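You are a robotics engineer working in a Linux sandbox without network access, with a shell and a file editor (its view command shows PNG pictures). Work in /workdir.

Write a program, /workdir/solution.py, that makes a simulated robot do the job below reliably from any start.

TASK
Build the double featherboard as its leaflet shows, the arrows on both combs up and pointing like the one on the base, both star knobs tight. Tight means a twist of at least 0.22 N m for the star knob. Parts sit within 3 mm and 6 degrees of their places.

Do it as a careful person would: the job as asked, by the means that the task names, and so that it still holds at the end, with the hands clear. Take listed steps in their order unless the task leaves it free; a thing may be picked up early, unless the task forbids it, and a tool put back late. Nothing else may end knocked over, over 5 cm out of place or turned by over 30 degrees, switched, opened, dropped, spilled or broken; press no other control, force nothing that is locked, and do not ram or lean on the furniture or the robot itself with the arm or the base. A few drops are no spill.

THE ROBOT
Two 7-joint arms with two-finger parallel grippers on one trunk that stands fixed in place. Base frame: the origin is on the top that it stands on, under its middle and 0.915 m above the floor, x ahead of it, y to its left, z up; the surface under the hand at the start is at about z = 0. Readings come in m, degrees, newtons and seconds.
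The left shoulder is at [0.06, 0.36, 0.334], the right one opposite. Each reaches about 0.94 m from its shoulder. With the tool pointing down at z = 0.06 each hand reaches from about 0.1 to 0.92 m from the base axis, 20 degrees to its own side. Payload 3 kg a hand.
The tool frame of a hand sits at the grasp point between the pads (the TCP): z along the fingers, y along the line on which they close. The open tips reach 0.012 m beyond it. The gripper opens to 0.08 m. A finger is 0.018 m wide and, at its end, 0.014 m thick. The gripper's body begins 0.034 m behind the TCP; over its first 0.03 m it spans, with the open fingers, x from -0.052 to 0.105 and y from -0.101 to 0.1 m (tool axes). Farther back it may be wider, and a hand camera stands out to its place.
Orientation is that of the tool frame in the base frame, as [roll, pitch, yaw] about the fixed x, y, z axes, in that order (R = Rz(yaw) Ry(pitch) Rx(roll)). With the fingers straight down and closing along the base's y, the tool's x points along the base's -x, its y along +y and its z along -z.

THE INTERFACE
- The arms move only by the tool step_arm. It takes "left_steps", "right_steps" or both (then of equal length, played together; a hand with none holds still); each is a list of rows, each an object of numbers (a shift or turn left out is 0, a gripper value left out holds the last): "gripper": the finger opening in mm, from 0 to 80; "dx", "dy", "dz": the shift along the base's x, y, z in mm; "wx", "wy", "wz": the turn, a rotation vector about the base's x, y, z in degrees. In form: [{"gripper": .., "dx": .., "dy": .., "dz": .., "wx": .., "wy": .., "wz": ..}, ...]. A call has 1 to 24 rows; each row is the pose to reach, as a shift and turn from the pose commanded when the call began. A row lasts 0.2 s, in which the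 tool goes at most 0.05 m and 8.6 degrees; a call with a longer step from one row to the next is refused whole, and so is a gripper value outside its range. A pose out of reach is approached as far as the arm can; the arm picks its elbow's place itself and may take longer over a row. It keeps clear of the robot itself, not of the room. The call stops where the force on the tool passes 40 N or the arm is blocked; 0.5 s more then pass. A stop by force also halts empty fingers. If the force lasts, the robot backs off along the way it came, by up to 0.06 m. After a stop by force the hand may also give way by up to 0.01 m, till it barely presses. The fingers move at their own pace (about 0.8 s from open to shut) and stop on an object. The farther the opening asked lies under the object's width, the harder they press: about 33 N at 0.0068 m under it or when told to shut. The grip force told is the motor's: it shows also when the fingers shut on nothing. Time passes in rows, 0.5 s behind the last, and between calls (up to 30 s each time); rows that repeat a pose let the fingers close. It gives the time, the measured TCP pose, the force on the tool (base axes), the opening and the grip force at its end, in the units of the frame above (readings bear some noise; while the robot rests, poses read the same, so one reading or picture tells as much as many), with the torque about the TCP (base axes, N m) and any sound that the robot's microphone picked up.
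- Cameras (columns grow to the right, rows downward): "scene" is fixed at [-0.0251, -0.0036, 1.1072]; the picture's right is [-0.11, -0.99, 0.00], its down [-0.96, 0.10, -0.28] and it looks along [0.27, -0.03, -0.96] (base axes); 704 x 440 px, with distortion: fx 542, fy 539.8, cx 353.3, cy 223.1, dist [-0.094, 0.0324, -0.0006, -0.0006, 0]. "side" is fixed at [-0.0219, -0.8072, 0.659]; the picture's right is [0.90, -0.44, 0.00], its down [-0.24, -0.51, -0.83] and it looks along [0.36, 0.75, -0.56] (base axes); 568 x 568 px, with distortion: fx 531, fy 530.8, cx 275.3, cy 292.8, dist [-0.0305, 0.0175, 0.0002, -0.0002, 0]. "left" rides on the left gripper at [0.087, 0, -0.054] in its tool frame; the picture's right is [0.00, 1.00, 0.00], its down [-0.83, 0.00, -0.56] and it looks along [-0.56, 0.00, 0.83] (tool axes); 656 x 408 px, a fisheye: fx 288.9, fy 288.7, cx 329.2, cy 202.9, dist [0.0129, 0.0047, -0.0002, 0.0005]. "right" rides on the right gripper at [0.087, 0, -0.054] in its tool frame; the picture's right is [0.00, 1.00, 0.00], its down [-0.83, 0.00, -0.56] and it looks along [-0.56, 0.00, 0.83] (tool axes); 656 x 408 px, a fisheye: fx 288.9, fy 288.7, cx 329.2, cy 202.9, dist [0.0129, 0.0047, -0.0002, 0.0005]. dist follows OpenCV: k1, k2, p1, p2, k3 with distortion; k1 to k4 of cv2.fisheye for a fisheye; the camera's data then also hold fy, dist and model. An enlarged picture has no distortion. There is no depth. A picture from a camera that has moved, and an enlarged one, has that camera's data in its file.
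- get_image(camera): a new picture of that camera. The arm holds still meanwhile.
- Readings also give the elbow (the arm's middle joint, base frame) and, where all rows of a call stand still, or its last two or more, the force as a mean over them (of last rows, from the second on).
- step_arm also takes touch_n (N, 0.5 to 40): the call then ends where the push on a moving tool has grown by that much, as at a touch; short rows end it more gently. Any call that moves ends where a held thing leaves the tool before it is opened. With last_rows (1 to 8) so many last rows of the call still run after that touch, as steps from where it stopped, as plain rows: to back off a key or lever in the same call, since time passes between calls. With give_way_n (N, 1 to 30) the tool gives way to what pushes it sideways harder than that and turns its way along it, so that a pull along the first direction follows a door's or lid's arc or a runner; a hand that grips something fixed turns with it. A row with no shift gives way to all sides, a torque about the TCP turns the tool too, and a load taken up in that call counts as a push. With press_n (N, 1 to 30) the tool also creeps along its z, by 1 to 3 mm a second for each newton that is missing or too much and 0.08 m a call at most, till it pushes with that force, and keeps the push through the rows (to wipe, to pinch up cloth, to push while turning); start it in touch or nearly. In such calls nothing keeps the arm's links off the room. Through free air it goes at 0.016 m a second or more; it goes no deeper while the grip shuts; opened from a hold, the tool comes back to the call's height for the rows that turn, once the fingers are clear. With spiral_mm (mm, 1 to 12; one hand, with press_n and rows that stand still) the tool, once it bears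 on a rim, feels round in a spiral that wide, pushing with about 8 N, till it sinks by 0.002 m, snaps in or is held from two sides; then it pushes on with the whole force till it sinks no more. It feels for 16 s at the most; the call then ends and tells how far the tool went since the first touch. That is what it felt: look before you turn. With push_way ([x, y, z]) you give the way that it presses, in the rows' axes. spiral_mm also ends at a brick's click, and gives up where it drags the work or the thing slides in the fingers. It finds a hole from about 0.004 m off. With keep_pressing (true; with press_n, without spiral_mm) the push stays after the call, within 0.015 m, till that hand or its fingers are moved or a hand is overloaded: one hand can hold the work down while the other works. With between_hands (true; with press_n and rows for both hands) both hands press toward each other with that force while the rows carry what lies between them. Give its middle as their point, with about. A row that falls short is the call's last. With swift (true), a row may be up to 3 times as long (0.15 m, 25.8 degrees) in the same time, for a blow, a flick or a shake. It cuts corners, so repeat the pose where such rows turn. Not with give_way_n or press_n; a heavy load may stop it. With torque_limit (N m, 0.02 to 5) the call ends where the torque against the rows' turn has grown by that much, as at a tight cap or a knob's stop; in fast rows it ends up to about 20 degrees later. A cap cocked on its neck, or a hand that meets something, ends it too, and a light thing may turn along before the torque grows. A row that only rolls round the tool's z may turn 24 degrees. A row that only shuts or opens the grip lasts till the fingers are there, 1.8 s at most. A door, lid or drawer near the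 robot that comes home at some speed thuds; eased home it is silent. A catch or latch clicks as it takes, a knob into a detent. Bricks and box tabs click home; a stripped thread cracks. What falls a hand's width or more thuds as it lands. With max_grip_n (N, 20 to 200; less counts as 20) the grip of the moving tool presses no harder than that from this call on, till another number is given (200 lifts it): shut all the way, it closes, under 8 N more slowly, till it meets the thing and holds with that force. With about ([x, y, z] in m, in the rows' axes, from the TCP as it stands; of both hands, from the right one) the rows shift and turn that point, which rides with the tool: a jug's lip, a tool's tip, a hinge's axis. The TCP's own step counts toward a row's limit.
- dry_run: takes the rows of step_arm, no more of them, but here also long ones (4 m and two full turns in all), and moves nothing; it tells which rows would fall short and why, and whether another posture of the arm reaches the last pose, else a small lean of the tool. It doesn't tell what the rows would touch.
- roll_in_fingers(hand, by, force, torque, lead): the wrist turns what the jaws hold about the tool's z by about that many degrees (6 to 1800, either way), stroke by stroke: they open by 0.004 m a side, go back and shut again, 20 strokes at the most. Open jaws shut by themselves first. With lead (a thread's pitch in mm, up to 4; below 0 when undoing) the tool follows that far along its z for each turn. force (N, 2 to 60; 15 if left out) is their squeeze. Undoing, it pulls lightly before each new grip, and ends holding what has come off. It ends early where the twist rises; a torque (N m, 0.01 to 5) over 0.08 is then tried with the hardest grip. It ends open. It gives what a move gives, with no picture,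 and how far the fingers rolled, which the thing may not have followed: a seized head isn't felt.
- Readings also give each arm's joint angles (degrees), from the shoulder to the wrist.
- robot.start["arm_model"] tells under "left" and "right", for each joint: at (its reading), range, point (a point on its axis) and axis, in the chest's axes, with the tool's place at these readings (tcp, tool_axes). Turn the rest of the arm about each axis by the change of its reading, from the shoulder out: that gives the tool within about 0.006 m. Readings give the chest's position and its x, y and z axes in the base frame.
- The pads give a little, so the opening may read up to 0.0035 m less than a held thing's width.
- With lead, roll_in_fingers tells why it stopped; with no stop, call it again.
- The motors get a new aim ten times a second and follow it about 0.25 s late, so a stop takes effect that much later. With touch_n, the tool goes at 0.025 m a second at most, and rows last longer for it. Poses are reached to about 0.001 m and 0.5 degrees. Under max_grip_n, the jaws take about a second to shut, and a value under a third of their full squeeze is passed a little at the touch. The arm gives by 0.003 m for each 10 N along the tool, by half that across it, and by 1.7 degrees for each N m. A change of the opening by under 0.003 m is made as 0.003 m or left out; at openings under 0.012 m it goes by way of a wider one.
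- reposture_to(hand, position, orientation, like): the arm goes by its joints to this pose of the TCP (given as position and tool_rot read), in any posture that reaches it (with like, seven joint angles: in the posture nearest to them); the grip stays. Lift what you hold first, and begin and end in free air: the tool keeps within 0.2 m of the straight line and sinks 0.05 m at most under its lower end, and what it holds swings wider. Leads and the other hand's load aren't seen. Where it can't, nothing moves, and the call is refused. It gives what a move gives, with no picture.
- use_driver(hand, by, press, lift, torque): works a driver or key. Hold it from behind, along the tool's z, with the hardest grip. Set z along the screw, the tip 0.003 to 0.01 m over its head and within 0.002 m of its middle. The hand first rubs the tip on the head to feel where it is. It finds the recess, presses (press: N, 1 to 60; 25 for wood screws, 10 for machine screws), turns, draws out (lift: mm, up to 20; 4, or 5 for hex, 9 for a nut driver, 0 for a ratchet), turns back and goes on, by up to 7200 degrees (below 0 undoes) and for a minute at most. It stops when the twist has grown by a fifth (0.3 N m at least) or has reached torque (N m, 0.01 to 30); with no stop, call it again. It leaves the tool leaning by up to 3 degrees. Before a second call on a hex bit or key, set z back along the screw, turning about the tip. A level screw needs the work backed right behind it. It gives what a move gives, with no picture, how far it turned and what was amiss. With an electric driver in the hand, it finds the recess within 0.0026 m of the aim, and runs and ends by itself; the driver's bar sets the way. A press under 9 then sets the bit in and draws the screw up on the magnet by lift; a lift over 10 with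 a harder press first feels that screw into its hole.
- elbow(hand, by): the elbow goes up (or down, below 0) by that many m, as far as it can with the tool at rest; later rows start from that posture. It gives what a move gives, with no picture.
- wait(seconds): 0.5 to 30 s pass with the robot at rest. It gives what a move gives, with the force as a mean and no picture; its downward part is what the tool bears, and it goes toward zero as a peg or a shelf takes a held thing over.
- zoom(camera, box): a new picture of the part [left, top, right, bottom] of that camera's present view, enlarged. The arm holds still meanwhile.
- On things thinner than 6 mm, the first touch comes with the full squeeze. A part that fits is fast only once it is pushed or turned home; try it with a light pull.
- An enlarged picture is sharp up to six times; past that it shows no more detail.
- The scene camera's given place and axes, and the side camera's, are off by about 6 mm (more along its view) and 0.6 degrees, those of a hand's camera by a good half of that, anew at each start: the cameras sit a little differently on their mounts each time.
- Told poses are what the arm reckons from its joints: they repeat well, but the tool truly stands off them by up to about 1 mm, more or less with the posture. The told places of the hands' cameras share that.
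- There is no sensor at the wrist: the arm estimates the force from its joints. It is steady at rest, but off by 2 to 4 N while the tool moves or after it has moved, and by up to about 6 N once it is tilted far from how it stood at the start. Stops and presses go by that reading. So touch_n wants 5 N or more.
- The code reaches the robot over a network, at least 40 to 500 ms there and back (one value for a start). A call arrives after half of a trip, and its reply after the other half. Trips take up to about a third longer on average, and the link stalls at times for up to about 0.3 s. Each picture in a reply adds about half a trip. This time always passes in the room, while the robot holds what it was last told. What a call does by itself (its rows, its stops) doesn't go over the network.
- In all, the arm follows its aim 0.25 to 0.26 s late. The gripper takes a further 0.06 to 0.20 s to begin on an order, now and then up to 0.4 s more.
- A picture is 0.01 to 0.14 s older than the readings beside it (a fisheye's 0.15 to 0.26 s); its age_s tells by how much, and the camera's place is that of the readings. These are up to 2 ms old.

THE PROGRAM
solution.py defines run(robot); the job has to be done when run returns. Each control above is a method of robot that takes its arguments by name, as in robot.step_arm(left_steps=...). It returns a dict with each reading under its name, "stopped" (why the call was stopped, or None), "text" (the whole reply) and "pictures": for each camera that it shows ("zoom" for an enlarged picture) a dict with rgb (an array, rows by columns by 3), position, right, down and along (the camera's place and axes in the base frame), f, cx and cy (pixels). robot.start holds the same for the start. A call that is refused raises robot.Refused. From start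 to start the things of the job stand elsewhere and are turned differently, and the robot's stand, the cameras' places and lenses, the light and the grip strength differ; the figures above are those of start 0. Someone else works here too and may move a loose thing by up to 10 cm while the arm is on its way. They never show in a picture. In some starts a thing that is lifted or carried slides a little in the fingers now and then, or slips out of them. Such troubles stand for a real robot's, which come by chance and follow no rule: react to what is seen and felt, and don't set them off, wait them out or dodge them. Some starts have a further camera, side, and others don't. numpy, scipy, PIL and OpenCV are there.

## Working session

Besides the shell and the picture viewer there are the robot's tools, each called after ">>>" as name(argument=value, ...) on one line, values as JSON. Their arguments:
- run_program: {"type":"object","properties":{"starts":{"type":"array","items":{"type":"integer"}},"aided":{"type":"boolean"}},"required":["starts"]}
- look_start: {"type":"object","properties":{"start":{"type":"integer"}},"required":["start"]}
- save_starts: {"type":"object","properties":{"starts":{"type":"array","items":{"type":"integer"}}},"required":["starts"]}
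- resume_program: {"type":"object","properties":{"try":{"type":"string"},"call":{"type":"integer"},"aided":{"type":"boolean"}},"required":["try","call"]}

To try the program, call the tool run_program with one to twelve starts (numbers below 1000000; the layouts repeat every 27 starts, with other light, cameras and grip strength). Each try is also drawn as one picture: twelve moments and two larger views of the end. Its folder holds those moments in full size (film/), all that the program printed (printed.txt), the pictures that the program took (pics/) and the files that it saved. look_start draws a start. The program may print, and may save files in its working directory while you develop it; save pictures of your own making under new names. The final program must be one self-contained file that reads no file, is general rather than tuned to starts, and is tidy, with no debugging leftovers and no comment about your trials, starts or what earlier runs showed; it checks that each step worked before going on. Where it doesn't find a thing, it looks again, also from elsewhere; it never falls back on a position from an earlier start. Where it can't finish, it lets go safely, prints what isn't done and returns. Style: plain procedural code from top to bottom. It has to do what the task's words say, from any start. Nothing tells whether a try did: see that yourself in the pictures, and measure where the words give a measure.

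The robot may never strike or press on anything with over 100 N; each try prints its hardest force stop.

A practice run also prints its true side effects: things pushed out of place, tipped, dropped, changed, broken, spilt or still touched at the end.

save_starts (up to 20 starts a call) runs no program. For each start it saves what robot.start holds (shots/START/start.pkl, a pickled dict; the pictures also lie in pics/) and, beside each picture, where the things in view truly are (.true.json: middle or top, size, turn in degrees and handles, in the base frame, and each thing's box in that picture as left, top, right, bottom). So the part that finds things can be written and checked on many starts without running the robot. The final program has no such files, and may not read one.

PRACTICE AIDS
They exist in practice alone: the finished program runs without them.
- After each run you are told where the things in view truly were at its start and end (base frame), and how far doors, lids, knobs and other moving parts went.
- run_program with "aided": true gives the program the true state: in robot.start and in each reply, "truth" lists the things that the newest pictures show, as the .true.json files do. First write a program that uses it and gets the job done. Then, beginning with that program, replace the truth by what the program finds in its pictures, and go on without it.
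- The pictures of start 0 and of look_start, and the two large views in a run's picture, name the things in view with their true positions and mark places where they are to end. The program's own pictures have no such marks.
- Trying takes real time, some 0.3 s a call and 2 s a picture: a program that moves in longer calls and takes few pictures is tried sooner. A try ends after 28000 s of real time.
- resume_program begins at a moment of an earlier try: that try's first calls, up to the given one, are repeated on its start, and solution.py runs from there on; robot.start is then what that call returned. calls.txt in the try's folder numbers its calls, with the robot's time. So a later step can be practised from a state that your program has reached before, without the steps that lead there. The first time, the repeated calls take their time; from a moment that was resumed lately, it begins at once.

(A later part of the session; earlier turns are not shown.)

```bash
cd /workdir; cat src/g_find.py
```

```text
# ---------------------------------------------------------------- finding things

LARGE, SMALL = ("comb", "base"), ("washer", "knob", "spacer")
COUNT = {"base": 1, "comb": 2, "spacer": 2, "washer": 2, "knob": 2}
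FAIR = {"base": 0.2, "comb": 0.4, "spacer": 0.33, "washer": 0.4, "knob": 0.27}


def add_thing(kind, T, merit):
    now.things.append(Record(kind=kind, T=T, merit=merit))
    return now.things[-1]


def forget(thing):
    now.things = [kept for kept in now.things if kept is not thing]


def doubts(kind, T):
    """How often a part that was taken to lie there could not be picked up."""
    return sum(np.linalg.norm(middle_of(kind, T) - spot) < 0.012 for spot in now.misses)


def lying(kind):
    """The things of a kind that lie on the bench, the surest first."""
    things = [thing for thing in now.things if thing.kind == kind]
    return sorted(things, key=lambda thing: doubts(kind, thing.T) - thing.merit - 0.3 * thing.T[2, 2])


def missing(kind):
    return COUNT[kind] - sum(thing.kind == kind for thing in [*now.things, *now.fitted.values(), *now.held.values()] if thing)


def find_board(pictures):
    """The kit board's pose: the rectangle of its size that covers most blue and least wood."""
    grain = 0.004
    xs, ys = np.arange(-0.1, 0.8, grain), np.arange(-0.8, 0.8, grain)
    grid = np.stack(np.broadcast_arrays(xs[:, None], ys[None], BOARD_TOP), -1)
    votes = np.zeros(grid.shape[:2], np.float32)
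    for picture in pictures:
        uv = pixels(picture, grid)
        colour = sample(cv2.GaussianBlur(picture["rgb"].astype(np.float32), (0, 0), 1), uv) + 4
        shown = in_picture(picture, uv) & (colour.sum(-1) > 70)
        if shown.sum() > 500:
            blueness = np.log(colour[..., 2] / colour[..., 0])
            wood, bluest = np.percentile(blueness[shown], [35, 97])
            blueness = (blueness - wood) / max(bluest - wood, 0.4)
            votes += shown * (1.0 * (blueness > 0.65) - 0.3 * (blueness < 0.2))
    options = []
    for yaw in range(-20, 21, 2):
        stencil = np.zeros((221, 221), np.float32)
        corners = (rectangle(-1, 1, -1, 1) * BOARD_SIZE[:2] / 2 / grain) @ turn(UP, yaw)[:2, :2].T + 110
        cv2.fillConvexPoly(stencil, corners[:, ::-1].round().astype(np.int32), 1)
        _, best, _, (column, row) = cv2.minMaxLoc(cv2.filter2D(votes, -1, stencil, borderType=cv2.BORDER_CONSTANT))
        options.append((best, pose([xs[row], ys[column], 0], turn(UP, yaw))))
    best, T = max(options, key=lambda option: option[0])
    return T if best > 0.25 * BOARD_SIZE[:2].prod() / grain ** 2 else None


def lying_ways(kind):
    """The ways in which a part may lie, as axes: first the common ones, then those propped on an edge."""
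    common, propped = {
        "base": ([(0, 4, 0)], []),
        "comb": ([(0, 4, 0), (180, 4, 0)], [(tilt, 4, 0) for tilt in (-90, -20, 20, 160, 200)]),
        "spacer": ([(0, 360, 0), (90, 15, 0)], [(30, 30, 0), (60, 30, 0)]),
        "washer": ([(0, 360, 0)], [(25, 45, 0)]),
        "knob": ([(tilt, 360, spin) for tilt in (0, 180) for spin in (0, 15, 30, 45)] + [(52, 15, 30), (90, 15, 30)],
                 [(tilt, 30, spin) for tilt in (25, 70, 115, 155) for spin in (0, 30)])}[kind]
    return [[turn(UP, yaw) @ turn([0, 1, 0], tilt) @ turn(UP, spin) for tilt, step, spin in ways for yaw in range(0, 360, step)]
            for ways in (common, propped)]


WAYS = {kind: lying_ways(kind) for kind in LARGE + SMALL}


def lay(kind, axes, spot):
    """The pose of a part that lies with these axes and has its lowest point at the height of the spot under its middle."""
    form = SHAPES[kind]
    middle = axes @ form.middle
    return pose(spot - [middle[0], middle[1], (form.edges[:, :3] @ axes[2]).min()], axes)


def levels(spot, reach, things):
    """The heights of what lies under a spot or within reach of it, the one right under it first."""
    points = spot[:2] + np.vstack([[0, 0], circle(reach, 8)])
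    tops = np.zeros(len(points))
    for T, half in ground_blocks() + blocks_of(thing for thing in things if thing.kind in LARGE):
        top = T[2, 3] + np.abs(T[2, :3]) @ half
        over = distance_to_blocks(np.c_[points, np.full(len(points), T[2, 3])], [(T, half)]) < 0.001
        tops[over] = np.maximum(tops[over], top)
    return list(dict.fromkeys(tops.round(3)))


def silhouette(view, kind, T, grow):
    """The pixels that a part covers, with a margin of that many metres."""
    points, mask = SHAPES[kind].edges[:, :3], np.zeros(view.valid.shape, np.uint8)
    stud = points[:, 2] > PLATE + 0.001
    pieces = [~stud, np.hypot(points[:, 0], points[:, 1] - STUD_Y) < 0.005, np.hypot(points[:, 0], points[:, 1] + STUD_Y) < 0.005]
    for piece in pieces if kind == "base" else [slice(None)]:
        outline = cv2.convexHull(np.clip(view_pixels(view, apply(T, points[piece])), -9999, 9999).round().astype(np.int32))
        cv2.fillConvexPoly(mask, outline, 1)
        cv2.polylines(mask, [outline], True, int(grow > 0), max(1, int(2 * abs(grow) / view.grain)))
    return mask > 0


def blank_out(view, things):
    """Takes these things, the room and the robot out of what is searched in a view."""
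    across = np.linspace(0, 2 * view.half, 80)
    points = on_plane(view, np.stack(np.meshgrid(across, across), -1).reshape(-1, 2), BOARD_TOP * UP)
    columns = [block(SHOULDER[hand] * [1, 1, 0.5], [0.13, 0.13, 0.36]) for hand in HANDS]
    hidden = behind_blocks(points, view.T[:3, 3], room_blocks() + columns + view.picture["hiders"], 0.002)
    view.free &= ~cv2.resize(hidden.reshape(80, 80).astype(np.uint8), view.valid.shape).astype(bool)
    for thing in things:
        view.free &= ~silhouette(view, thing.kind, thing.T, 0.003)
    view.soft = view.soft * view.free[..., None]


def shows_arrow(view, T, others):
    """Whether the base's white arrow stands out from its plate just where it should, as far as it is in sight."""
    rim, inward = apply(T, BASE_ARROW[:, :3]), 0.0014 * np.cross(UP, BASE_ARROW[:, 3:6]) @ T[:3, :3].T
    shown = in_view(view, view_pixels(view, rim)) & uncovered(view, rim, "base", T, others + riders("base", T))
    inside, outside = sample(view.image, view_pixels(view, np.array([rim + inward, rim - inward])))[:, shown, 0]
    return shown.sum() > 8 and np.mean(inside > 1.3 * outside) > 0.6


def has_its_colour(view, kind, T, others):
    """The base has its arrow. Against the board's blue a washer is yellow, a knob dark, and a spacer neither, with lights and shades."""
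    if kind == "base":
        return shows_arrow(view, T, others)
    inside = silhouette(view, kind, T, -0.002) & view.valid
    if kind == "comb" or not inside.any():
        return inside.any()
    red, green, blue = np.log((view.image[inside] + 4) / now.board_colour[view.picture["camera"]]).T
    yellow, (dark, middling, light) = np.median(red - blue) > 0.9, np.percentile(green, [3, 50, 97])
    return {"washer": yellow, "knob": not yellow and middling < 0.15,
            "spacer": not yellow and light > 0.15 and light - dark > 0.22}[kind]


def is_at_rest(kind, T, others):
    """Whether a part at that pose touches what is under it, without reaching into it."""
    under = ground_blocks() + blocks_of(thing for thing in others if thing.kind in LARGE)
    return kind in LARGE or abs(distance_to_blocks(apply(T, SHAPES[kind].edges[::3, :3]), under).min()) < 0.0045


def busy_spots(view):
    """Pixels round which edges run in all directions, as on a small thing; the busiest first."""
    width, strength = 0.01 / view.grain, np.linalg.norm(view.soft, axis=-1)
    busy = (cv2.GaussianBlur(strength ** 2, (0, 0), width)
            - np.linalg.norm(cv2.GaussianBlur(view.soft * strength[..., None], (0, 0), width), axis=-1))
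    rows, columns = np.nonzero((busy == ndimage.maximum_filter(busy, int(3 * width))) & (busy > 0.02) & view.free)
    return np.c_[columns, rows][np.argsort(-busy[rows, columns])]


def best_fit(view, kind, guesses, within, slack, others, count, by_colour, unmoved=()):
    """Slides each guess over the view and fits the best few, and the unmoved ones. Returns the best support and its pose."""
    matches = sorted((slide_match(view, kind, T, within, others) for T in guesses), key=lambda match: -match[0])
    matches = [T for _, T in matches[:5 * count] if is_at_rest(kind, T, others)] or guesses
    fits = [refine([view], kind, T, slack, searches=(8, 5, 4, 3, 2, 2), others=others) for T in [*matches[:count], *unmoved]]
    likely = [is_at_rest(kind, T, others) and (not by_colour or has_its_colour(view, kind, T, others)) for T in fits]
    return max(((support(view, kind, T, others) * is_likely, T) for T, is_likely in zip(fits, likely)), key=lambda fit: fit[0])


def identify(view, kind, uv, within, others, ways, by_colour=True):
    """The best support and pose for a small part that lies in one of these ways near that pixel."""
    heights = levels(on_plane(view, uv, 0.02 * UP), 0.018, others)
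    guesses = [lay(kind, axes, np.r_[on_plane(view, uv, (z + 0.01) * UP)[:2], z]) for z in heights for axes in ways]
    return best_fit(view, kind, guesses, within, [8, 8, 1.5, 6, 6, 12], others, 4, by_colour)


def find_small(view, centre, reach, thorough):
    """Notes the small parts in a view that are not yet known."""
    blank_out(view, known())
    for uv in busy_spots(view):
        if np.abs(on_plane(view, uv, 0.02 * UP) - centre)[:2].max() > reach or not view.free[uv[1], uv[0]]:
            continue
        near = view.image[max(uv[1] - 40, 0):uv[1] + 40, max(uv[0] - 40, 0):uv[0] + 40, 1]
        has_dark = np.percentile(near, 8) < now.board_colour[view.picture["camera"]][1]
        fits = [(*identify(view, kind, uv, 0.025, known(), sum(WAYS[kind][:1 + thorough], [])), kind)
                for kind in SMALL if kind != "knob" or has_dark]
        merit, T, kind = max(fits, key=lambda fit: fit[0] - FAIR[fit[2]])
        is_new = all(np.linalg.norm(middle_of(kind, T) - middle_of(thing.kind, thing.T)) > 0.012 for thing in known())
        if merit > FAIR[kind] and is_new and doubts(kind, T) < 2:
            blank_out(view, [add_thing(kind, T, merit)])


def fit_large(view, kind, T, others, within=0.015):
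    """The best support and pose for a comb or the base that lies about as at T."""
    heights, yaws, slack = (0, -0.008, 0.008), (0, -3, 3), [8, 8, 8, 10, 10, 5]
    if kind == "base":
        T = pose(np.r_[T[:2, 3], BOARD_TOP], upright(T[:3, :3]))
        heights, yaws, slack = (0,), (0, -1.5, 1.5, -3, 3, -5, 5), [8, 8, 0.7, 0.2, 0.2, 5]
    for within in (within, 0.006):
        start = middle_of(kind, T)
        spins = [pose(start) @ pose(axes=turn(UP, yaw)) @ pose(-start) @ T for yaw in yaws]
        merit, T = best_fit(view, kind, [shifted(spun, dz * UP) for spun in spins for dz in heights], within, slack, others, 2, True, [T])
        if np.linalg.norm(middle_of(kind, T) - start) < 0.0015:
            break
    return merit, T


def confirm_large(camera, kind, T):
    """Notes a comb or the base if an enlarged picture shows it about at T. Tells whether it does."""
    merit, T = fit_large(view_of(camera, middle_of(kind, T), 0.125), kind, T, known())
    if merit > FAIR[kind]:
        add_thing(kind, T, merit)
    return merit > FAIR[kind]


def find_large(overview, centre, reach, thorough):
    """Notes the combs and the base, as far as they are missing."""
    for kind in LARGE:
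        top_comb = [part for part in now.fitted.values() if kind == "base" and part.kind == "comb"][-1:]
        for _ in range(missing(kind) + 1):
            if missing(kind) <= 0:
                break
            blank_out(overview, known())
            spot = np.r_[centre[:2], BOARD_TOP + 0.004 * (kind == "comb")]
            guesses = [lay(kind, axes, spot) for axes in sum(WAYS[kind][:1 + thorough], [])]
            match, T = max((slide_match(overview, kind, T, reach, landmarks=top_comb) for T in guesses), key=lambda fit: fit[0])
            if match < 0.22:
                break
            if not confirm_large(overview.picture["camera"], kind, T):
                blank_out(overview, [Record(kind=kind, T=T)])


def scan(hand, centre, reach, thorough=False):
    """Looks afresh at what lies within reach of centre, from where the hand's camera is."""
    overview = make_view(photo(hand), centre, reach + 0.1, reach / 110, level=True)
    if hand not in now.board_colour:
        now.board = refine([overview], "board", now.board, [20, 20, 0.1, 0.05, 0.05, 2], searches=(12, 8, 6, 4, 3, 2))
        now.board_colour[hand] = np.median(overview.image[silhouette(overview, "board", now.board, -0.01) & overview.valid], 0) + 4
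    earlier = [thing for thing in now.things if np.abs(middle_of(thing.kind, thing.T) - centre)[:2].max() < reach - 0.02]
    for thing in earlier:
        forget(thing)
    for thing in earlier:
        if thing.kind in LARGE:
            confirm_large(hand, thing.kind, thing.T)
    find_large(overview, centre, reach, thorough)
    for dx, dy in rectangle(-0.5, 0.5, -0.5, 0.5) * reach:
        tile = centre + [dx, dy, 0]
        picture = close_up(hand, tile, reach / 2 + 0.035)
        find_small(make_view(picture, tile, reach / 2 + 0.04, 0.0005, level=True), tile, reach / 2 + 0.005, thorough)
    for kind in SMALL:
        while missing(kind) < 0:
            forget(lying(kind)[-1])
    dbg('scan', hand, centre, [(t.kind, (1000 * middle_of(t.kind, t.T)).round().astype(int).tolist(), round(angle(t.T[:3, 2], UP)), round(float(t.merit), 2)) for t in now.things])  #DBG


def overlook(hands, target, distance, yaw=0, slant=0):
    """Brings the camera of one of these hands to that distance above the target. Returns the hand."""
    sight = turn([0, 1, 0], -19) @ UP
    options, blocks = [], obstacles()
    for extra in (0, 35, -35, 70, -70, 110, -110, 180):
        for hand, lean in itertools.product(hands, (0, 14, -14)):
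            axes = tool_axes(yaw + extra, slant + lean - 19)
            T = pose(target - axes @ (now.seat[hand][:3, 3] + distance * sight), axes)
            found = tool_clearance([T], hand_balls(WIDEST), blocks)[0] > 0.03 and best_posture(hand, [T], blocks, joints(hand))
            if found:
                options.append((found[0] + 6 * abs(lean) + abs(extra), hand, found[1]))
        if options and min(option[0] for option in options) < 150 + abs(extra):
            break
    if not options:
        raise Trouble(f"no camera can be brought above {target.round(2)}")
    _, hand, posture = min(options, key=lambda option: option[0])
    park(other(hand), np.linspace(joints(hand), posture, 12))
    follow_way(hand, posture)
    set_grip(hand, WIDEST)
    return hand
```

```bash
cd /workdir; cat src/h_plan.py src/i_hand.py
```

```text
# ---------------------------------------------------------------- planning
# A grip says how a hand holds a part: its kind, its pose T in the tool frame, and the width between the fingers.

TOP_COMB = PLATE + COMB + SPACER

# The places on the base, in the leaflet's order. The upper comb leans its weight a little back onto the spacers.
PLACES = [Record(name=name, kind=name.split()[-1], spot=np.array(spot)) for name, spot in (
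    ("lower comb", (0, 0, PLATE)),
    ("first spacer", (0, STUD_Y, PLATE + COMB)), ("second spacer", (0, -STUD_Y, PLATE + COMB)),
    ("upper comb", (-0.0012, 0, TOP_COMB)),
    ("first washer", (0, STUD_Y, TOP_COMB + COMB)), ("second washer", (0, -STUD_Y, TOP_COMB + COMB)),
    ("first knob", (0, -STUD_Y, TOP_COMB + COMB + WASHER)), ("second knob", (0, STUD_Y, TOP_COMB + COMB + WASHER)))]

THREAD_START = STUD_TOP - 0.005
HOVER = 0.08
LEANS = (0, 10, -10, 22, -22, 28, 35, -35, -42, -48)
RESTS = {"comb": (0, 180), "spacer": (0, 90), "washer": (0,), "knob": (0, 90, 180)}


def across(first, step):
    return [turn(UP, a)[:, 0] for a in range(first, 180, step)]


# Where the fingers may close on a part: point, direction, width, how far the TCP may stand back from the point, a cost.
PINCHES = {
    "comb": [((0.0145, y, 0.007), (1, 0, 0), 0.056, (0.009, 0.0115), 1000 * abs(y)) for y in (0, -0.03, 0.03, -0.052, 0.052)]
    + [((x, 0, 0.007), UP, COMB, (0.002, 0.007), 60) for x in (0, 0.028)],
    "spacer": [((0, 0, 0.01), way, 0.022, (0.007, 0.0095), 0) for way in across(0, 15)]
    + [((0, 0, 0.01), UP, SPACER, (0.005, 0.008), 60)],
    "washer": [((0, 0, 0.001), way, 0.024, (0.007, 0.0135), 0) for way in across(0, 15)],
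    "knob": [((0, 0, 0.018), way, 0.0355, (0.003, 0.0085), 0) for way in across(30, 60)]
    + [((0, 0, 0.018), way, 0.039, (0.003, 0.0085), 40) for way in across(0, 60)]
    + [((0, 0, 0.002), way, 0.0192, (0.003, 0.006), 40) for way in across(0, 30)]}


def base_pose():
    if not lying("base"):
        raise Trouble("the base is not where it was")
    return lying("base")[0].T


def backed(T, distance):
    return T @ pose([0, 0, -distance])


def right_way_up(kind, T, up=UP):
    """A ring has no top and no front: of its equal poses, the one with z most nearly up and y across that."""
    if kind not in ("spacer", "washer"):
        return T
    z = T[:3, 2] * (1 if T[:3, 2] @ up >= 0 else -1)
    y = unit(np.cross(z, [1, 0, 0]) if angle(z, up) < 8 else np.cross(up, z))
    axes = np.c_[np.cross(y, z), y, z]
    return pose(middle_of(kind, T) - axes @ SHAPES[kind].middle, axes)


def grips_on(kind, T, blocks):
    """The grips that an open hand can take on a part at T, the best first; each has its cost and its opening."""
    grips, points = [], apply(T, SHAPES[kind].edges[::2, :3])
    blocks = [one for one in blocks if distance_to_blocks(T[None, :3, 3], [one])[0] < 0.25]
    for point, way, width, backs, cost in PINCHES[kind]:
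        way, shut = T[:3, :3] @ way, hand_balls(width + 0.004)
        for y, lean in itertools.product((way, -way) if abs(way[2]) < 0.35 else (), LEANS):
            z = unit(y * y[2] - UP)
            axes = np.c_[np.cross(y, z), y, z] @ turn([0, 1, 0], -lean)
            ways = list(itertools.product(range(len(backs)), (0, -0.004, 0.004, -0.007, 0.007)))
            poses = [pose(apply(T, point) + axes @ [aside, 0, -backs[k]], axes) for k, aside in ways]
            options = []
            for spare in (0.018, 0.008):
                balls = hand_balls(min(width + spare, WIDEST))
                options += [(cost + 2 * abs(lean) + 60 * k + 8000 * abs(aside) + 5000 * (0.018 - spare) + 20000 * max(0, 0.005 - room),
                             at, width + spare, backs[k], balls)
                            for (k, aside), at, room in zip(ways, poses, tool_clearance(poses, balls, blocks)) if room > 0.0012]
            for price, at, wide, back, balls in sorted(options, key=lambda option: option[0])[:4]:
                if (ball_gaps(points, apply(at, shut[:, :3]), shut[:, 3]).min() > 0
                        and (tool_clearance([backed(at, d) for d in (0.02, 0.05, HOVER)], balls, blocks) > (0.002, 0.004, 0.012)).all()):
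                    grips.append(Record(kind=kind, T=inverse(at) @ T, width=width, opening=wide, cost=price, feels=back > FINGERTIP))
                    break
    return sorted(grips, key=lambda grip: grip.cost)


FREE_GRIPS = {kind: grips_on(kind, pose(UP), []) for kind in ("comb", "knob")}


def tool_for(grip, place, yaw):
    """The tool's pose that has a part at its place, or a knob at the start of its thread. A comb leaves no choice of yaw."""
    T = base_pose() @ pose(np.r_[place.spot[:2], THREAD_START] if grip.kind == "knob" else place.spot)
    if grip.kind != "comb":
        T = pose(T[:3, 3], turn(UP, yaw + 90 - heading(grip.T[1, :3])))
    return T @ inverse(grip.T)


def viewpoint_for(grip, place, seat):
    """The tool's pose from which the camera sees both the part in the hand and the studs."""
    height = STUD_TOP + 0.022 - (THREAD_START if grip.kind == "knob" else place.spot[2])
    return shifted(seat, base_pose()[:3, :3] @ [0.09 * (grip.kind == "comb"), 0, height])


def plan_fitting(hand, grip, place, near):
    """How a hand with that grip best brings the part to its place, or None."""
    lean = angle(grip.T[:3, 2], -UP)
    if lean > (9 if grip.kind == "knob" else 36):
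        return None
    blocks, balls, plans = obstacles(), hand_balls(min(grip.width + 0.012, WIDEST)), []
    for yaw in (0,) if grip.kind == "comb" else (0, 30, -30, 60, -60, 90, -90, 135, -135, 180):
        if plans and abs(yaw) > abs(plans[0].yaw) + 30:
            break
        seat = tool_for(grip, place, yaw)
        viewpoint = viewpoint_for(grip, place, seat)
        drops = np.array([0] if grip.kind == "knob" else [0, 0.002, 0.004, 0.006])
        room = tool_clearance([shifted(seat, drop * UP) for drop in drops], balls, blocks)
        if grip.kind == "knob":
            room = room.clip(max=tool_clearance([tool_for(grip, place, a) for a in range(0, 360, 20)], balls, blocks).min())
        prices = np.where(room > 0.0008, 12000 * drops + 15000 * np.maximum(0, 0.004 - room), np.inf)
        if np.isfinite(prices.min()) and tool_clearance([viewpoint], balls, blocks)[0] > 0.015:
            found = best_posture(hand, [viewpoint, seat], blocks, near)
            if found:
                plans.append(Record(cost=found[0] + prices.min() + 0.7 * abs(yaw) + lean, posture=found[1],
                                    yaw=yaw, drop=drops[prices.argmin()]))
    return min(plans, key=lambda plan: plan.cost, default=None)


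def plan_meeting(giver, grip, theirs, near):
    """The postures in which two hands best meet, pointing at each other, with a part between them. Or None."""
    taker, blocks, plans = other(giver), obstacles(), []
    for y, spin in itertools.product((0, -0.14, 0.14), range(5, 360, 90)):
        middle = np.array([now.board[0, 3] + 0.06, y, 0.23])
        at = pose(middle, turn([1, 0, 0], -90 * MIRROR[giver]) @ turn(UP, spin))
        at_theirs = at @ grip.T @ inverse(theirs.T)
        if min(tool_clearance([T], cover_with(held), blocks)[0] for T, held in ((at, grip), (at_theirs, theirs))) < 0.025:
            continue
        giving = best_posture(giver, [at, backed(at, HOVER)], blocks, near)
        taking = giving and best_posture(taker, [backed(at_theirs, HOVER), at_theirs], blocks, joints(taker))
        if taking:
            over_base = max(0, 0.15 - abs(y - base_pose()[1, 3]))
            plans.append(Record(cost=giving[0] + taking[0] + 500 * over_base, giving=giving[1], taking=taking[1], grip=theirs))
    return min(plans, key=lambda plan: plan.cost, default=None)


def plan_handover(giver, grip, place, near):
    """How a part that is held from below best goes over to the other hand, so that this one can fit it. Or None."""
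    if angle(grip.T[:3, 2], UP) > 36 or grip.kind not in FREE_GRIPS:
        return None
    mine, options = hand_balls(min(grip.width + 0.018, WIDEST)), []
    for theirs in FREE_GRIPS[grip.kind]:
        if options and theirs.cost > options[0][1].cost + 25:
            break
        balls = hand_balls(min(theirs.opening, WIDEST))
        centres = np.array([apply(backed(grip.T @ inverse(theirs.T), d), balls[:, :3]) for d in (0, 0.02)])
        if (ball_gaps(centres, mine[:, :3], mine[:, 3]) - balls[:, 3]).min() > 0.004:
            fitting = plan_fitting(other(giver), theirs, place, joints(other(giver)))
            if fitting:
                options.append((fitting.cost + theirs.cost, theirs))
    for cost, theirs in sorted(options, key=lambda option: option[0]):
        meeting = plan_meeting(giver, grip, theirs, near)
        if meeting:
            meeting.cost += cost
            return meeting
    return None


def free_spots(kind, start):
    """Spots on the kit board with room for a part: well away from other things, and not far from start."""
    grid = np.array(list(itertools.product(np.linspace(-0.1, 0.1, 9), np.linspace(-0.32, 0.32, 25), [BOARD_TOP])))
    spots = apply(now.board, grid)
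    room = distance_to_blocks(spots + 0.004 * UP, obstacles()[2:]) - (0.04 if kind == "comb" else 0.02)
    from_base = np.linalg.norm((spots - base_pose()[:3, 3])[:, :2], axis=1)
    cost = (np.linalg.norm((spots - start)[:, :2], axis=1) + 8 * np.maximum(0, 0.05 - room)
            + 3 * np.maximum(0, 0.2 - from_base) + 2 * np.abs(grid[:, 0] + 0.01))
    chosen = []
    for k in np.argsort(cost):
        if room[k] > 0.005 and from_base[k] > 0.14 and all(np.linalg.norm(spots[k] - spot) > 0.055 for spot in chosen):
            chosen.append(spots[k])
    return chosen[:8]


def effort_to_stand_up(kind, T, blocks):
    """What it costs a hand to get at a part on its side, leaning far over its top end so as to stand it up."""
    costs = [np.inf]
    for top, hand in itertools.product((T[:3, 2], -T[:3, 2])[:1 + (kind == "spacer")], HANDS):
        at = pose(middle_of(kind, T) + 0.01 * UP, tool_axes(heading(top), LEANS[-1]))
        if tool_clearance([at, backed(at, HOVER)], hand_balls(0.05), blocks).min() > 0.005:
            costs += (best_posture(hand, [backed(at, HOVER), at], blocks, joints(hand)) or [])[:1]
    return min(costs)


def plan_setting_down(hand, grip, rest, near, slack=15):
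    """How a hand best puts a part on the kit board, tilted by about that angle of rest. Or None."""
    blocks, balls = obstacles(), hand_balls(min(grip.width + 0.012, WIDEST))
    tilts = {lean: angle((tool_axes(0, lean) @ grip.T[:3, :3])[:, 2], UP) for lean in (0, *range(-48, 36, 4), 35)}
    misses = {lean: abs((min(tilt, 180 - tilt) if grip.kind in ("spacer", "washer") else tilt) - rest) for lean, tilt in tilts.items()}
    leans = sorted((lean for lean in misses if misses[lean] <= slack), key=lambda lean: misses[lean] + 0.2 * abs(lean))
    spots = free_spots(grip.kind, tool_at(hand, near)[:3, 3]) if leans else []
    for lean, spot in itertools.product(leans[:1] + leans[2::2], spots):
        plans = []
        for yaw in range(-135, 181, 45):
            T = lay(grip.kind, tool_axes(yaw, lean) @ grip.T[:3, :3], spot)
            poses = [shifted(T @ inverse(grip.T), drop * UP) for drop in (0, 0.003, 0.006)]
            poses = [at for at, room in zip(poses, tool_clearance(poses, balls, blocks)) if room > 0.0008]
            if poses and distance_to_blocks(apply(T, SHAPES[grip.kind].edges[::4, :3]), blocks[2:]).min() > 0.008:
                found = best_posture(hand, [shifted(poses[0], HOVER * UP), poses[0]], blocks, near)
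                cost = found[0] + (effort_to_stand_up(grip.kind, T, blocks) if rest == 90 else 0) if found else np.inf
                if np.isfinite(cost):
                    plans.append(Record(cost=cost + 6 * misses[lean], posture=found[1], at=poses[0], T=T))
        if plans:
            return min(plans, key=lambda plan: plan.cost)
    return None


def plan_picking(thing, place):
    """The best hand, grip and posture for a part: to fit it at once, by way of the other hand, or to put it down better."""
    T, blocks = right_way_up(thing.kind, thing.T), obstacles(but=thing)
    grips = grips_on(thing.kind, T, blocks)
    sequels = [(plan_fitting, place), (plan_handover, place)] if thing.kind == place.kind else []
    sequels += [(plan_setting_down, rest) for rest in RESTS[thing.kind]]
    starts = {}
    for awkward, (plan_sequel, aim) in itertools.product((False, True), sequels):
        plans = []
        for number, grip in enumerate(grips):
            if (grip.cost > 200) != awkward:
                continue
            if plans and grip.cost > plans[0].grip.cost + 35:
                break
            at = T @ inverse(grip.T)
            for hand in HANDS:
                if any(tried == hand and is_close(at, where) for tried, where in now.failed_grasps):
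                    continue
                if (number, hand) not in starts:
                    starts[number, hand] = best_posture(hand, [backed(at, HOVER), at], blocks, joints(hand))
                start = starts[number, hand]
                if start and all(grip.cost + start[0] < plan.first_cost + 50 for plan in plans):
                    sequel = plan_sequel(hand, grip, aim, start[1])
                    if sequel:
                        plans.append(Record(first_cost=grip.cost + start[0], cost=grip.cost + start[0] + sequel.cost,
                                            hand=hand, grip=grip, posture=start[1], at=at, sequel=plan_sequel))
        if plans:
            return min(plans, key=lambda plan: plan.cost)
    if now.failed_grasps:
        now.failed_grasps = []
        return plan_picking(thing, place)
    raise Trouble(f"no hand can take the {thing.kind} at {T[:3, 3].round(3)}")


# ---------------------------------------------------------------- handling parts

def look_closely(hand, thing):
    """Measures a part anew from the hand that hovers over it. Tells whether it is there."""
    kind, others = thing.kind, known(but=thing)
    middle = middle_of(kind, thing.T)
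    view = view_of(hand, middle, SHAPES[kind].radius + 0.03)
    if kind == "comb":
        merit, T = fit_large(view, kind, thing.T, others)
    else:
        merit, T = identify(view, kind, view_pixels(view, middle), 0.018, others, WAYS[kind][0] + [thing.T[:3, :3]], False)
    middle, flip = middle_of(kind, T), np.diag([1, 1, 1] if T[2, 2] > 0 else [1, -1, -1])
    if abs(T[2, 2]) > 0.99:
        flat = [lay(kind, upright(T[:3, :3] @ flip) @ flip, np.r_[middle[:2], z]) for z in levels(middle, SHAPES[kind].radius * 0.8, others)]
        flat = min(flat, key=lambda level: abs(middle_of(kind, level)[2] - middle[2]))
        if abs(middle_of(kind, flat)[2] - middle[2]) < 0.004:
            T = refine([view], kind, flat, [8, 8, 0.1, 0.1, 0.1, 10], searches=(8, 5, 3, 2, 2), others=others)
    dbg('hover', hand, kind, f'{merit:.2f}', 'then', f'{support(view, kind, T, others):.2f}', 'colour', has_its_colour(view, kind, T, others), 'at', middle_of(kind, T), 'moved', 1000 * (middle_of(kind, T) - middle_of(kind, thing.T)), 'tilt', round(angle(T[:3, 2], UP))); draw(view, [(kind, T, others)], 'hover')  #DBG
    thing.T = T
    return merit > FAIR[kind]


def look_at_held(hand):
    """Measures how the part sits in the fingers now, for it may have slid."""
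    grip, at = now.held[hand], tool(hand)
    kind, expected = grip.kind, at @ grip.T
    view = view_of(hand, middle_of(kind, expected), SHAPES[kind].radius + 0.015)

    def fitted(guess):
        T = refine([view], kind, guess, [2, 0.5, 2, 1, 6, 2], at[:3, :3], searches=(12, 8, 5, 3, 2, 2))
        return support(view, kind, T), T

    merit, T = fitted(expected)
    first = merit  #DBG
    if merit < 0.55:
        sight = view.T[:3, 2]
        guesses = [shifted(at @ pose(axes=turn([0, 1, 0], a)) @ grip.T, depth * sight)
                   for a in (0, 8, -8, 18, -18, 30, -30, 45, -45) for depth in (0, -0.004, 0.004, -0.008, 0.008)]
        matches = sorted((slide_match(view, kind, guess, 0.012, normal=sight) for guess in guesses), key=lambda match: -match[0])
        merit, T = max([(merit + 0.08, T)] + [fitted(guess) for _, guess in matches[:5]], key=lambda fit: fit[0])
    dbg('held', hand, kind, f'{first:.2f} {merit:.2f}', 'shift', 1000 * (middle_of(kind, T) - middle_of(kind, expected)) @ at[:3, :3], 'turn', Rotation.from_matrix(T[:3, :3] @ expected[:3, :3].T).as_rotvec(degrees=True) @ at[:3, :3]); draw(view, [(kind, T, ())], 'held')  #DBG
    if merit > 0.3:
        grip.T = right_way_up(kind, inverse(at) @ T, -UP)


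def is_near(hand, T, posture):
    """Whether a short straight move brings the hand to that pose and about to that posture."""
    return is_close(tool(hand), T) and joint_distance(joints(hand), posture) < 40


def feel_toward(hand, T):
    """Moves gently to T. Tells whether the hand got there without meeting anything."""
    for _ in range(2):
        if not slide(hand, T, stride=0.003, rest=1, touch_n=8):
            return True
    return np.linalg.norm(tool(hand)[:3, 3] - T[:3, 3]) < 0.003


def lower(hand, by, touch, stride=0.0015):
    """Lowers the hand by that much, or till it touches. Tells whether it touched."""
    return by > 0 and bool(slide(hand, shifted(tool(hand), -by * UP), stride=stride, rest=1, touch_n=touch))


def rise(hand, height):
    if tool(hand)[2, 3] < height:
        glide(hand, shifted(tool(hand), (height - tool(hand)[2, 3]) * UP), stride=0.015)


def grasp(hand, grip, at):
    """From the pose that hovers over it, goes to a part and shuts the fingers on it."""
    set_grip(hand, grip.opening)
    glide(hand, backed(at, HOVER))
    glide(hand, backed(at, 0.025))
    arrived = feel_toward(hand, at)
    if arrived:
        lower(hand, 0.009 * grip.feels, touch=6, stride=0.0005)
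        set_grip(hand, 0)
    dbg('grasp', hand, grip.kind, arrived, 'opening', opening(hand), 'off', 1000 * (inverse(tool(hand)) @ at)[:3, 3])  #DBG
    if not arrived or not -0.0045 < opening(hand) - grip.width < 0.0045:
        set_grip(hand, grip.opening)
        glide(hand, backed(at, HOVER))
        raise Trouble(f"the {hand} hand got no proper hold of a {grip.kind}")
    now.held[hand] = Record(kind=grip.kind, width=opening(hand), T=shifted(grip.T, (inverse(tool(hand)) @ at)[:3, 3] * [1, 0, 1]))


def release(hand, spare=0.012):
    grip, now.held[hand] = now.held[hand], None
    set_grip(hand, grip.width + spare)


def pick_up(thing, place):
    """Takes a part from the bench and lifts it. Returns the hand."""
    now.spot, plan = middle_of(thing.kind, thing.T), None
    try:
        plan = plan_picking(thing, place)
        for _ in range(3):
            dbg('plan', plan.hand, thing.kind, plan.sequel.__name__, 'lean', round(angle(plan.at[:3, 2], -UP)), 'yaw', round(heading(plan.at[:3, 1]) - 90), 'cost', round(plan.grip.cost), round(plan.cost))  #DBG
            travel(plan.hand, plan.posture)
            if not look_closely(plan.hand, thing):
                raise Trouble(f"the {thing.kind} is not where it was")
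            plan = plan_picking(thing, place)
            if is_near(plan.hand, backed(plan.at, HOVER), plan.posture):
                break
        else:
            travel(plan.hand, plan.posture)
        grasp(plan.hand, plan.grip, plan.at)
    except Trouble as trouble:
        now.failed_grasps += [(plan.hand, plan.at)] if plan else []
        now.misses += [] if isinstance(trouble, Refusal) else [now.spot]
        raise
    finally:
        forget(thing)
    rise(plan.hand, plan.at[2, 3] + 0.02)
    glide(plan.hand, backed(plan.at, HOVER), stride=0.015)
    return plan.hand


def hand_over(giver, place, plan):
    """Passes the part to the other hand. Returns that hand."""
    taker, grip = other(giver), now.held[giver]
    travel(giver, plan.giving)
    set_grip(taker, plan.grip.opening)
    follow_way(taker, plan.taking)
    look_at_held(giver)
    at = tool(giver) @ grip.T @ inverse(plan.grip.T)
    if not is_near(taker, backed(at, HOVER), plan.taking):
        follow_way(taker, (best_posture(taker, [backed(at, HOVER), at], obstacles(), joints(taker)) or (0, plan.taking))[1])
    grasp(taker, plan.grip, at)
    release(giver, 0.018)
    glide(giver, backed(tool(giver), HOVER))
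    return taker


def put_down(hand):
    """Puts the part in a hand on a free spot of the kit board, upright if that can be done."""
    grip = now.held[hand]
    look_at_held(hand)
    ways = [(rest, 18) for rest in RESTS[grip.kind]] + [(0, 180)]
    plan = next(filter(None, (plan_setting_down(hand, grip, rest, joints(hand), slack) for rest, slack in ways)), None)
    if plan is None:
        raise Trouble(f"there is no spot for the {grip.kind} in the {hand} hand")
    dbg('put down', hand, grip.kind, 'tilt', round(angle(plan.T[:3, 2], UP)), 'at', middle_of(grip.kind, plan.T), 'lean', round(angle(plan.at[:3, 2], -UP)))  #DBG
    travel(hand, plan.posture)
    glide(hand, shifted(plan.at, 0.02 * UP))
    if not lower(hand, 0.016, touch=8, stride=0.003):
        lower(hand, 0.008, touch=6, stride=0.0006)
    T = tool(hand) @ grip.T
    release(hand)
    add_thing(grip.kind, T, 1.0)
    glide(hand, backed(tool(hand), 0.03))
    rise(hand, plan.at[2, 3] + HOVER)
```

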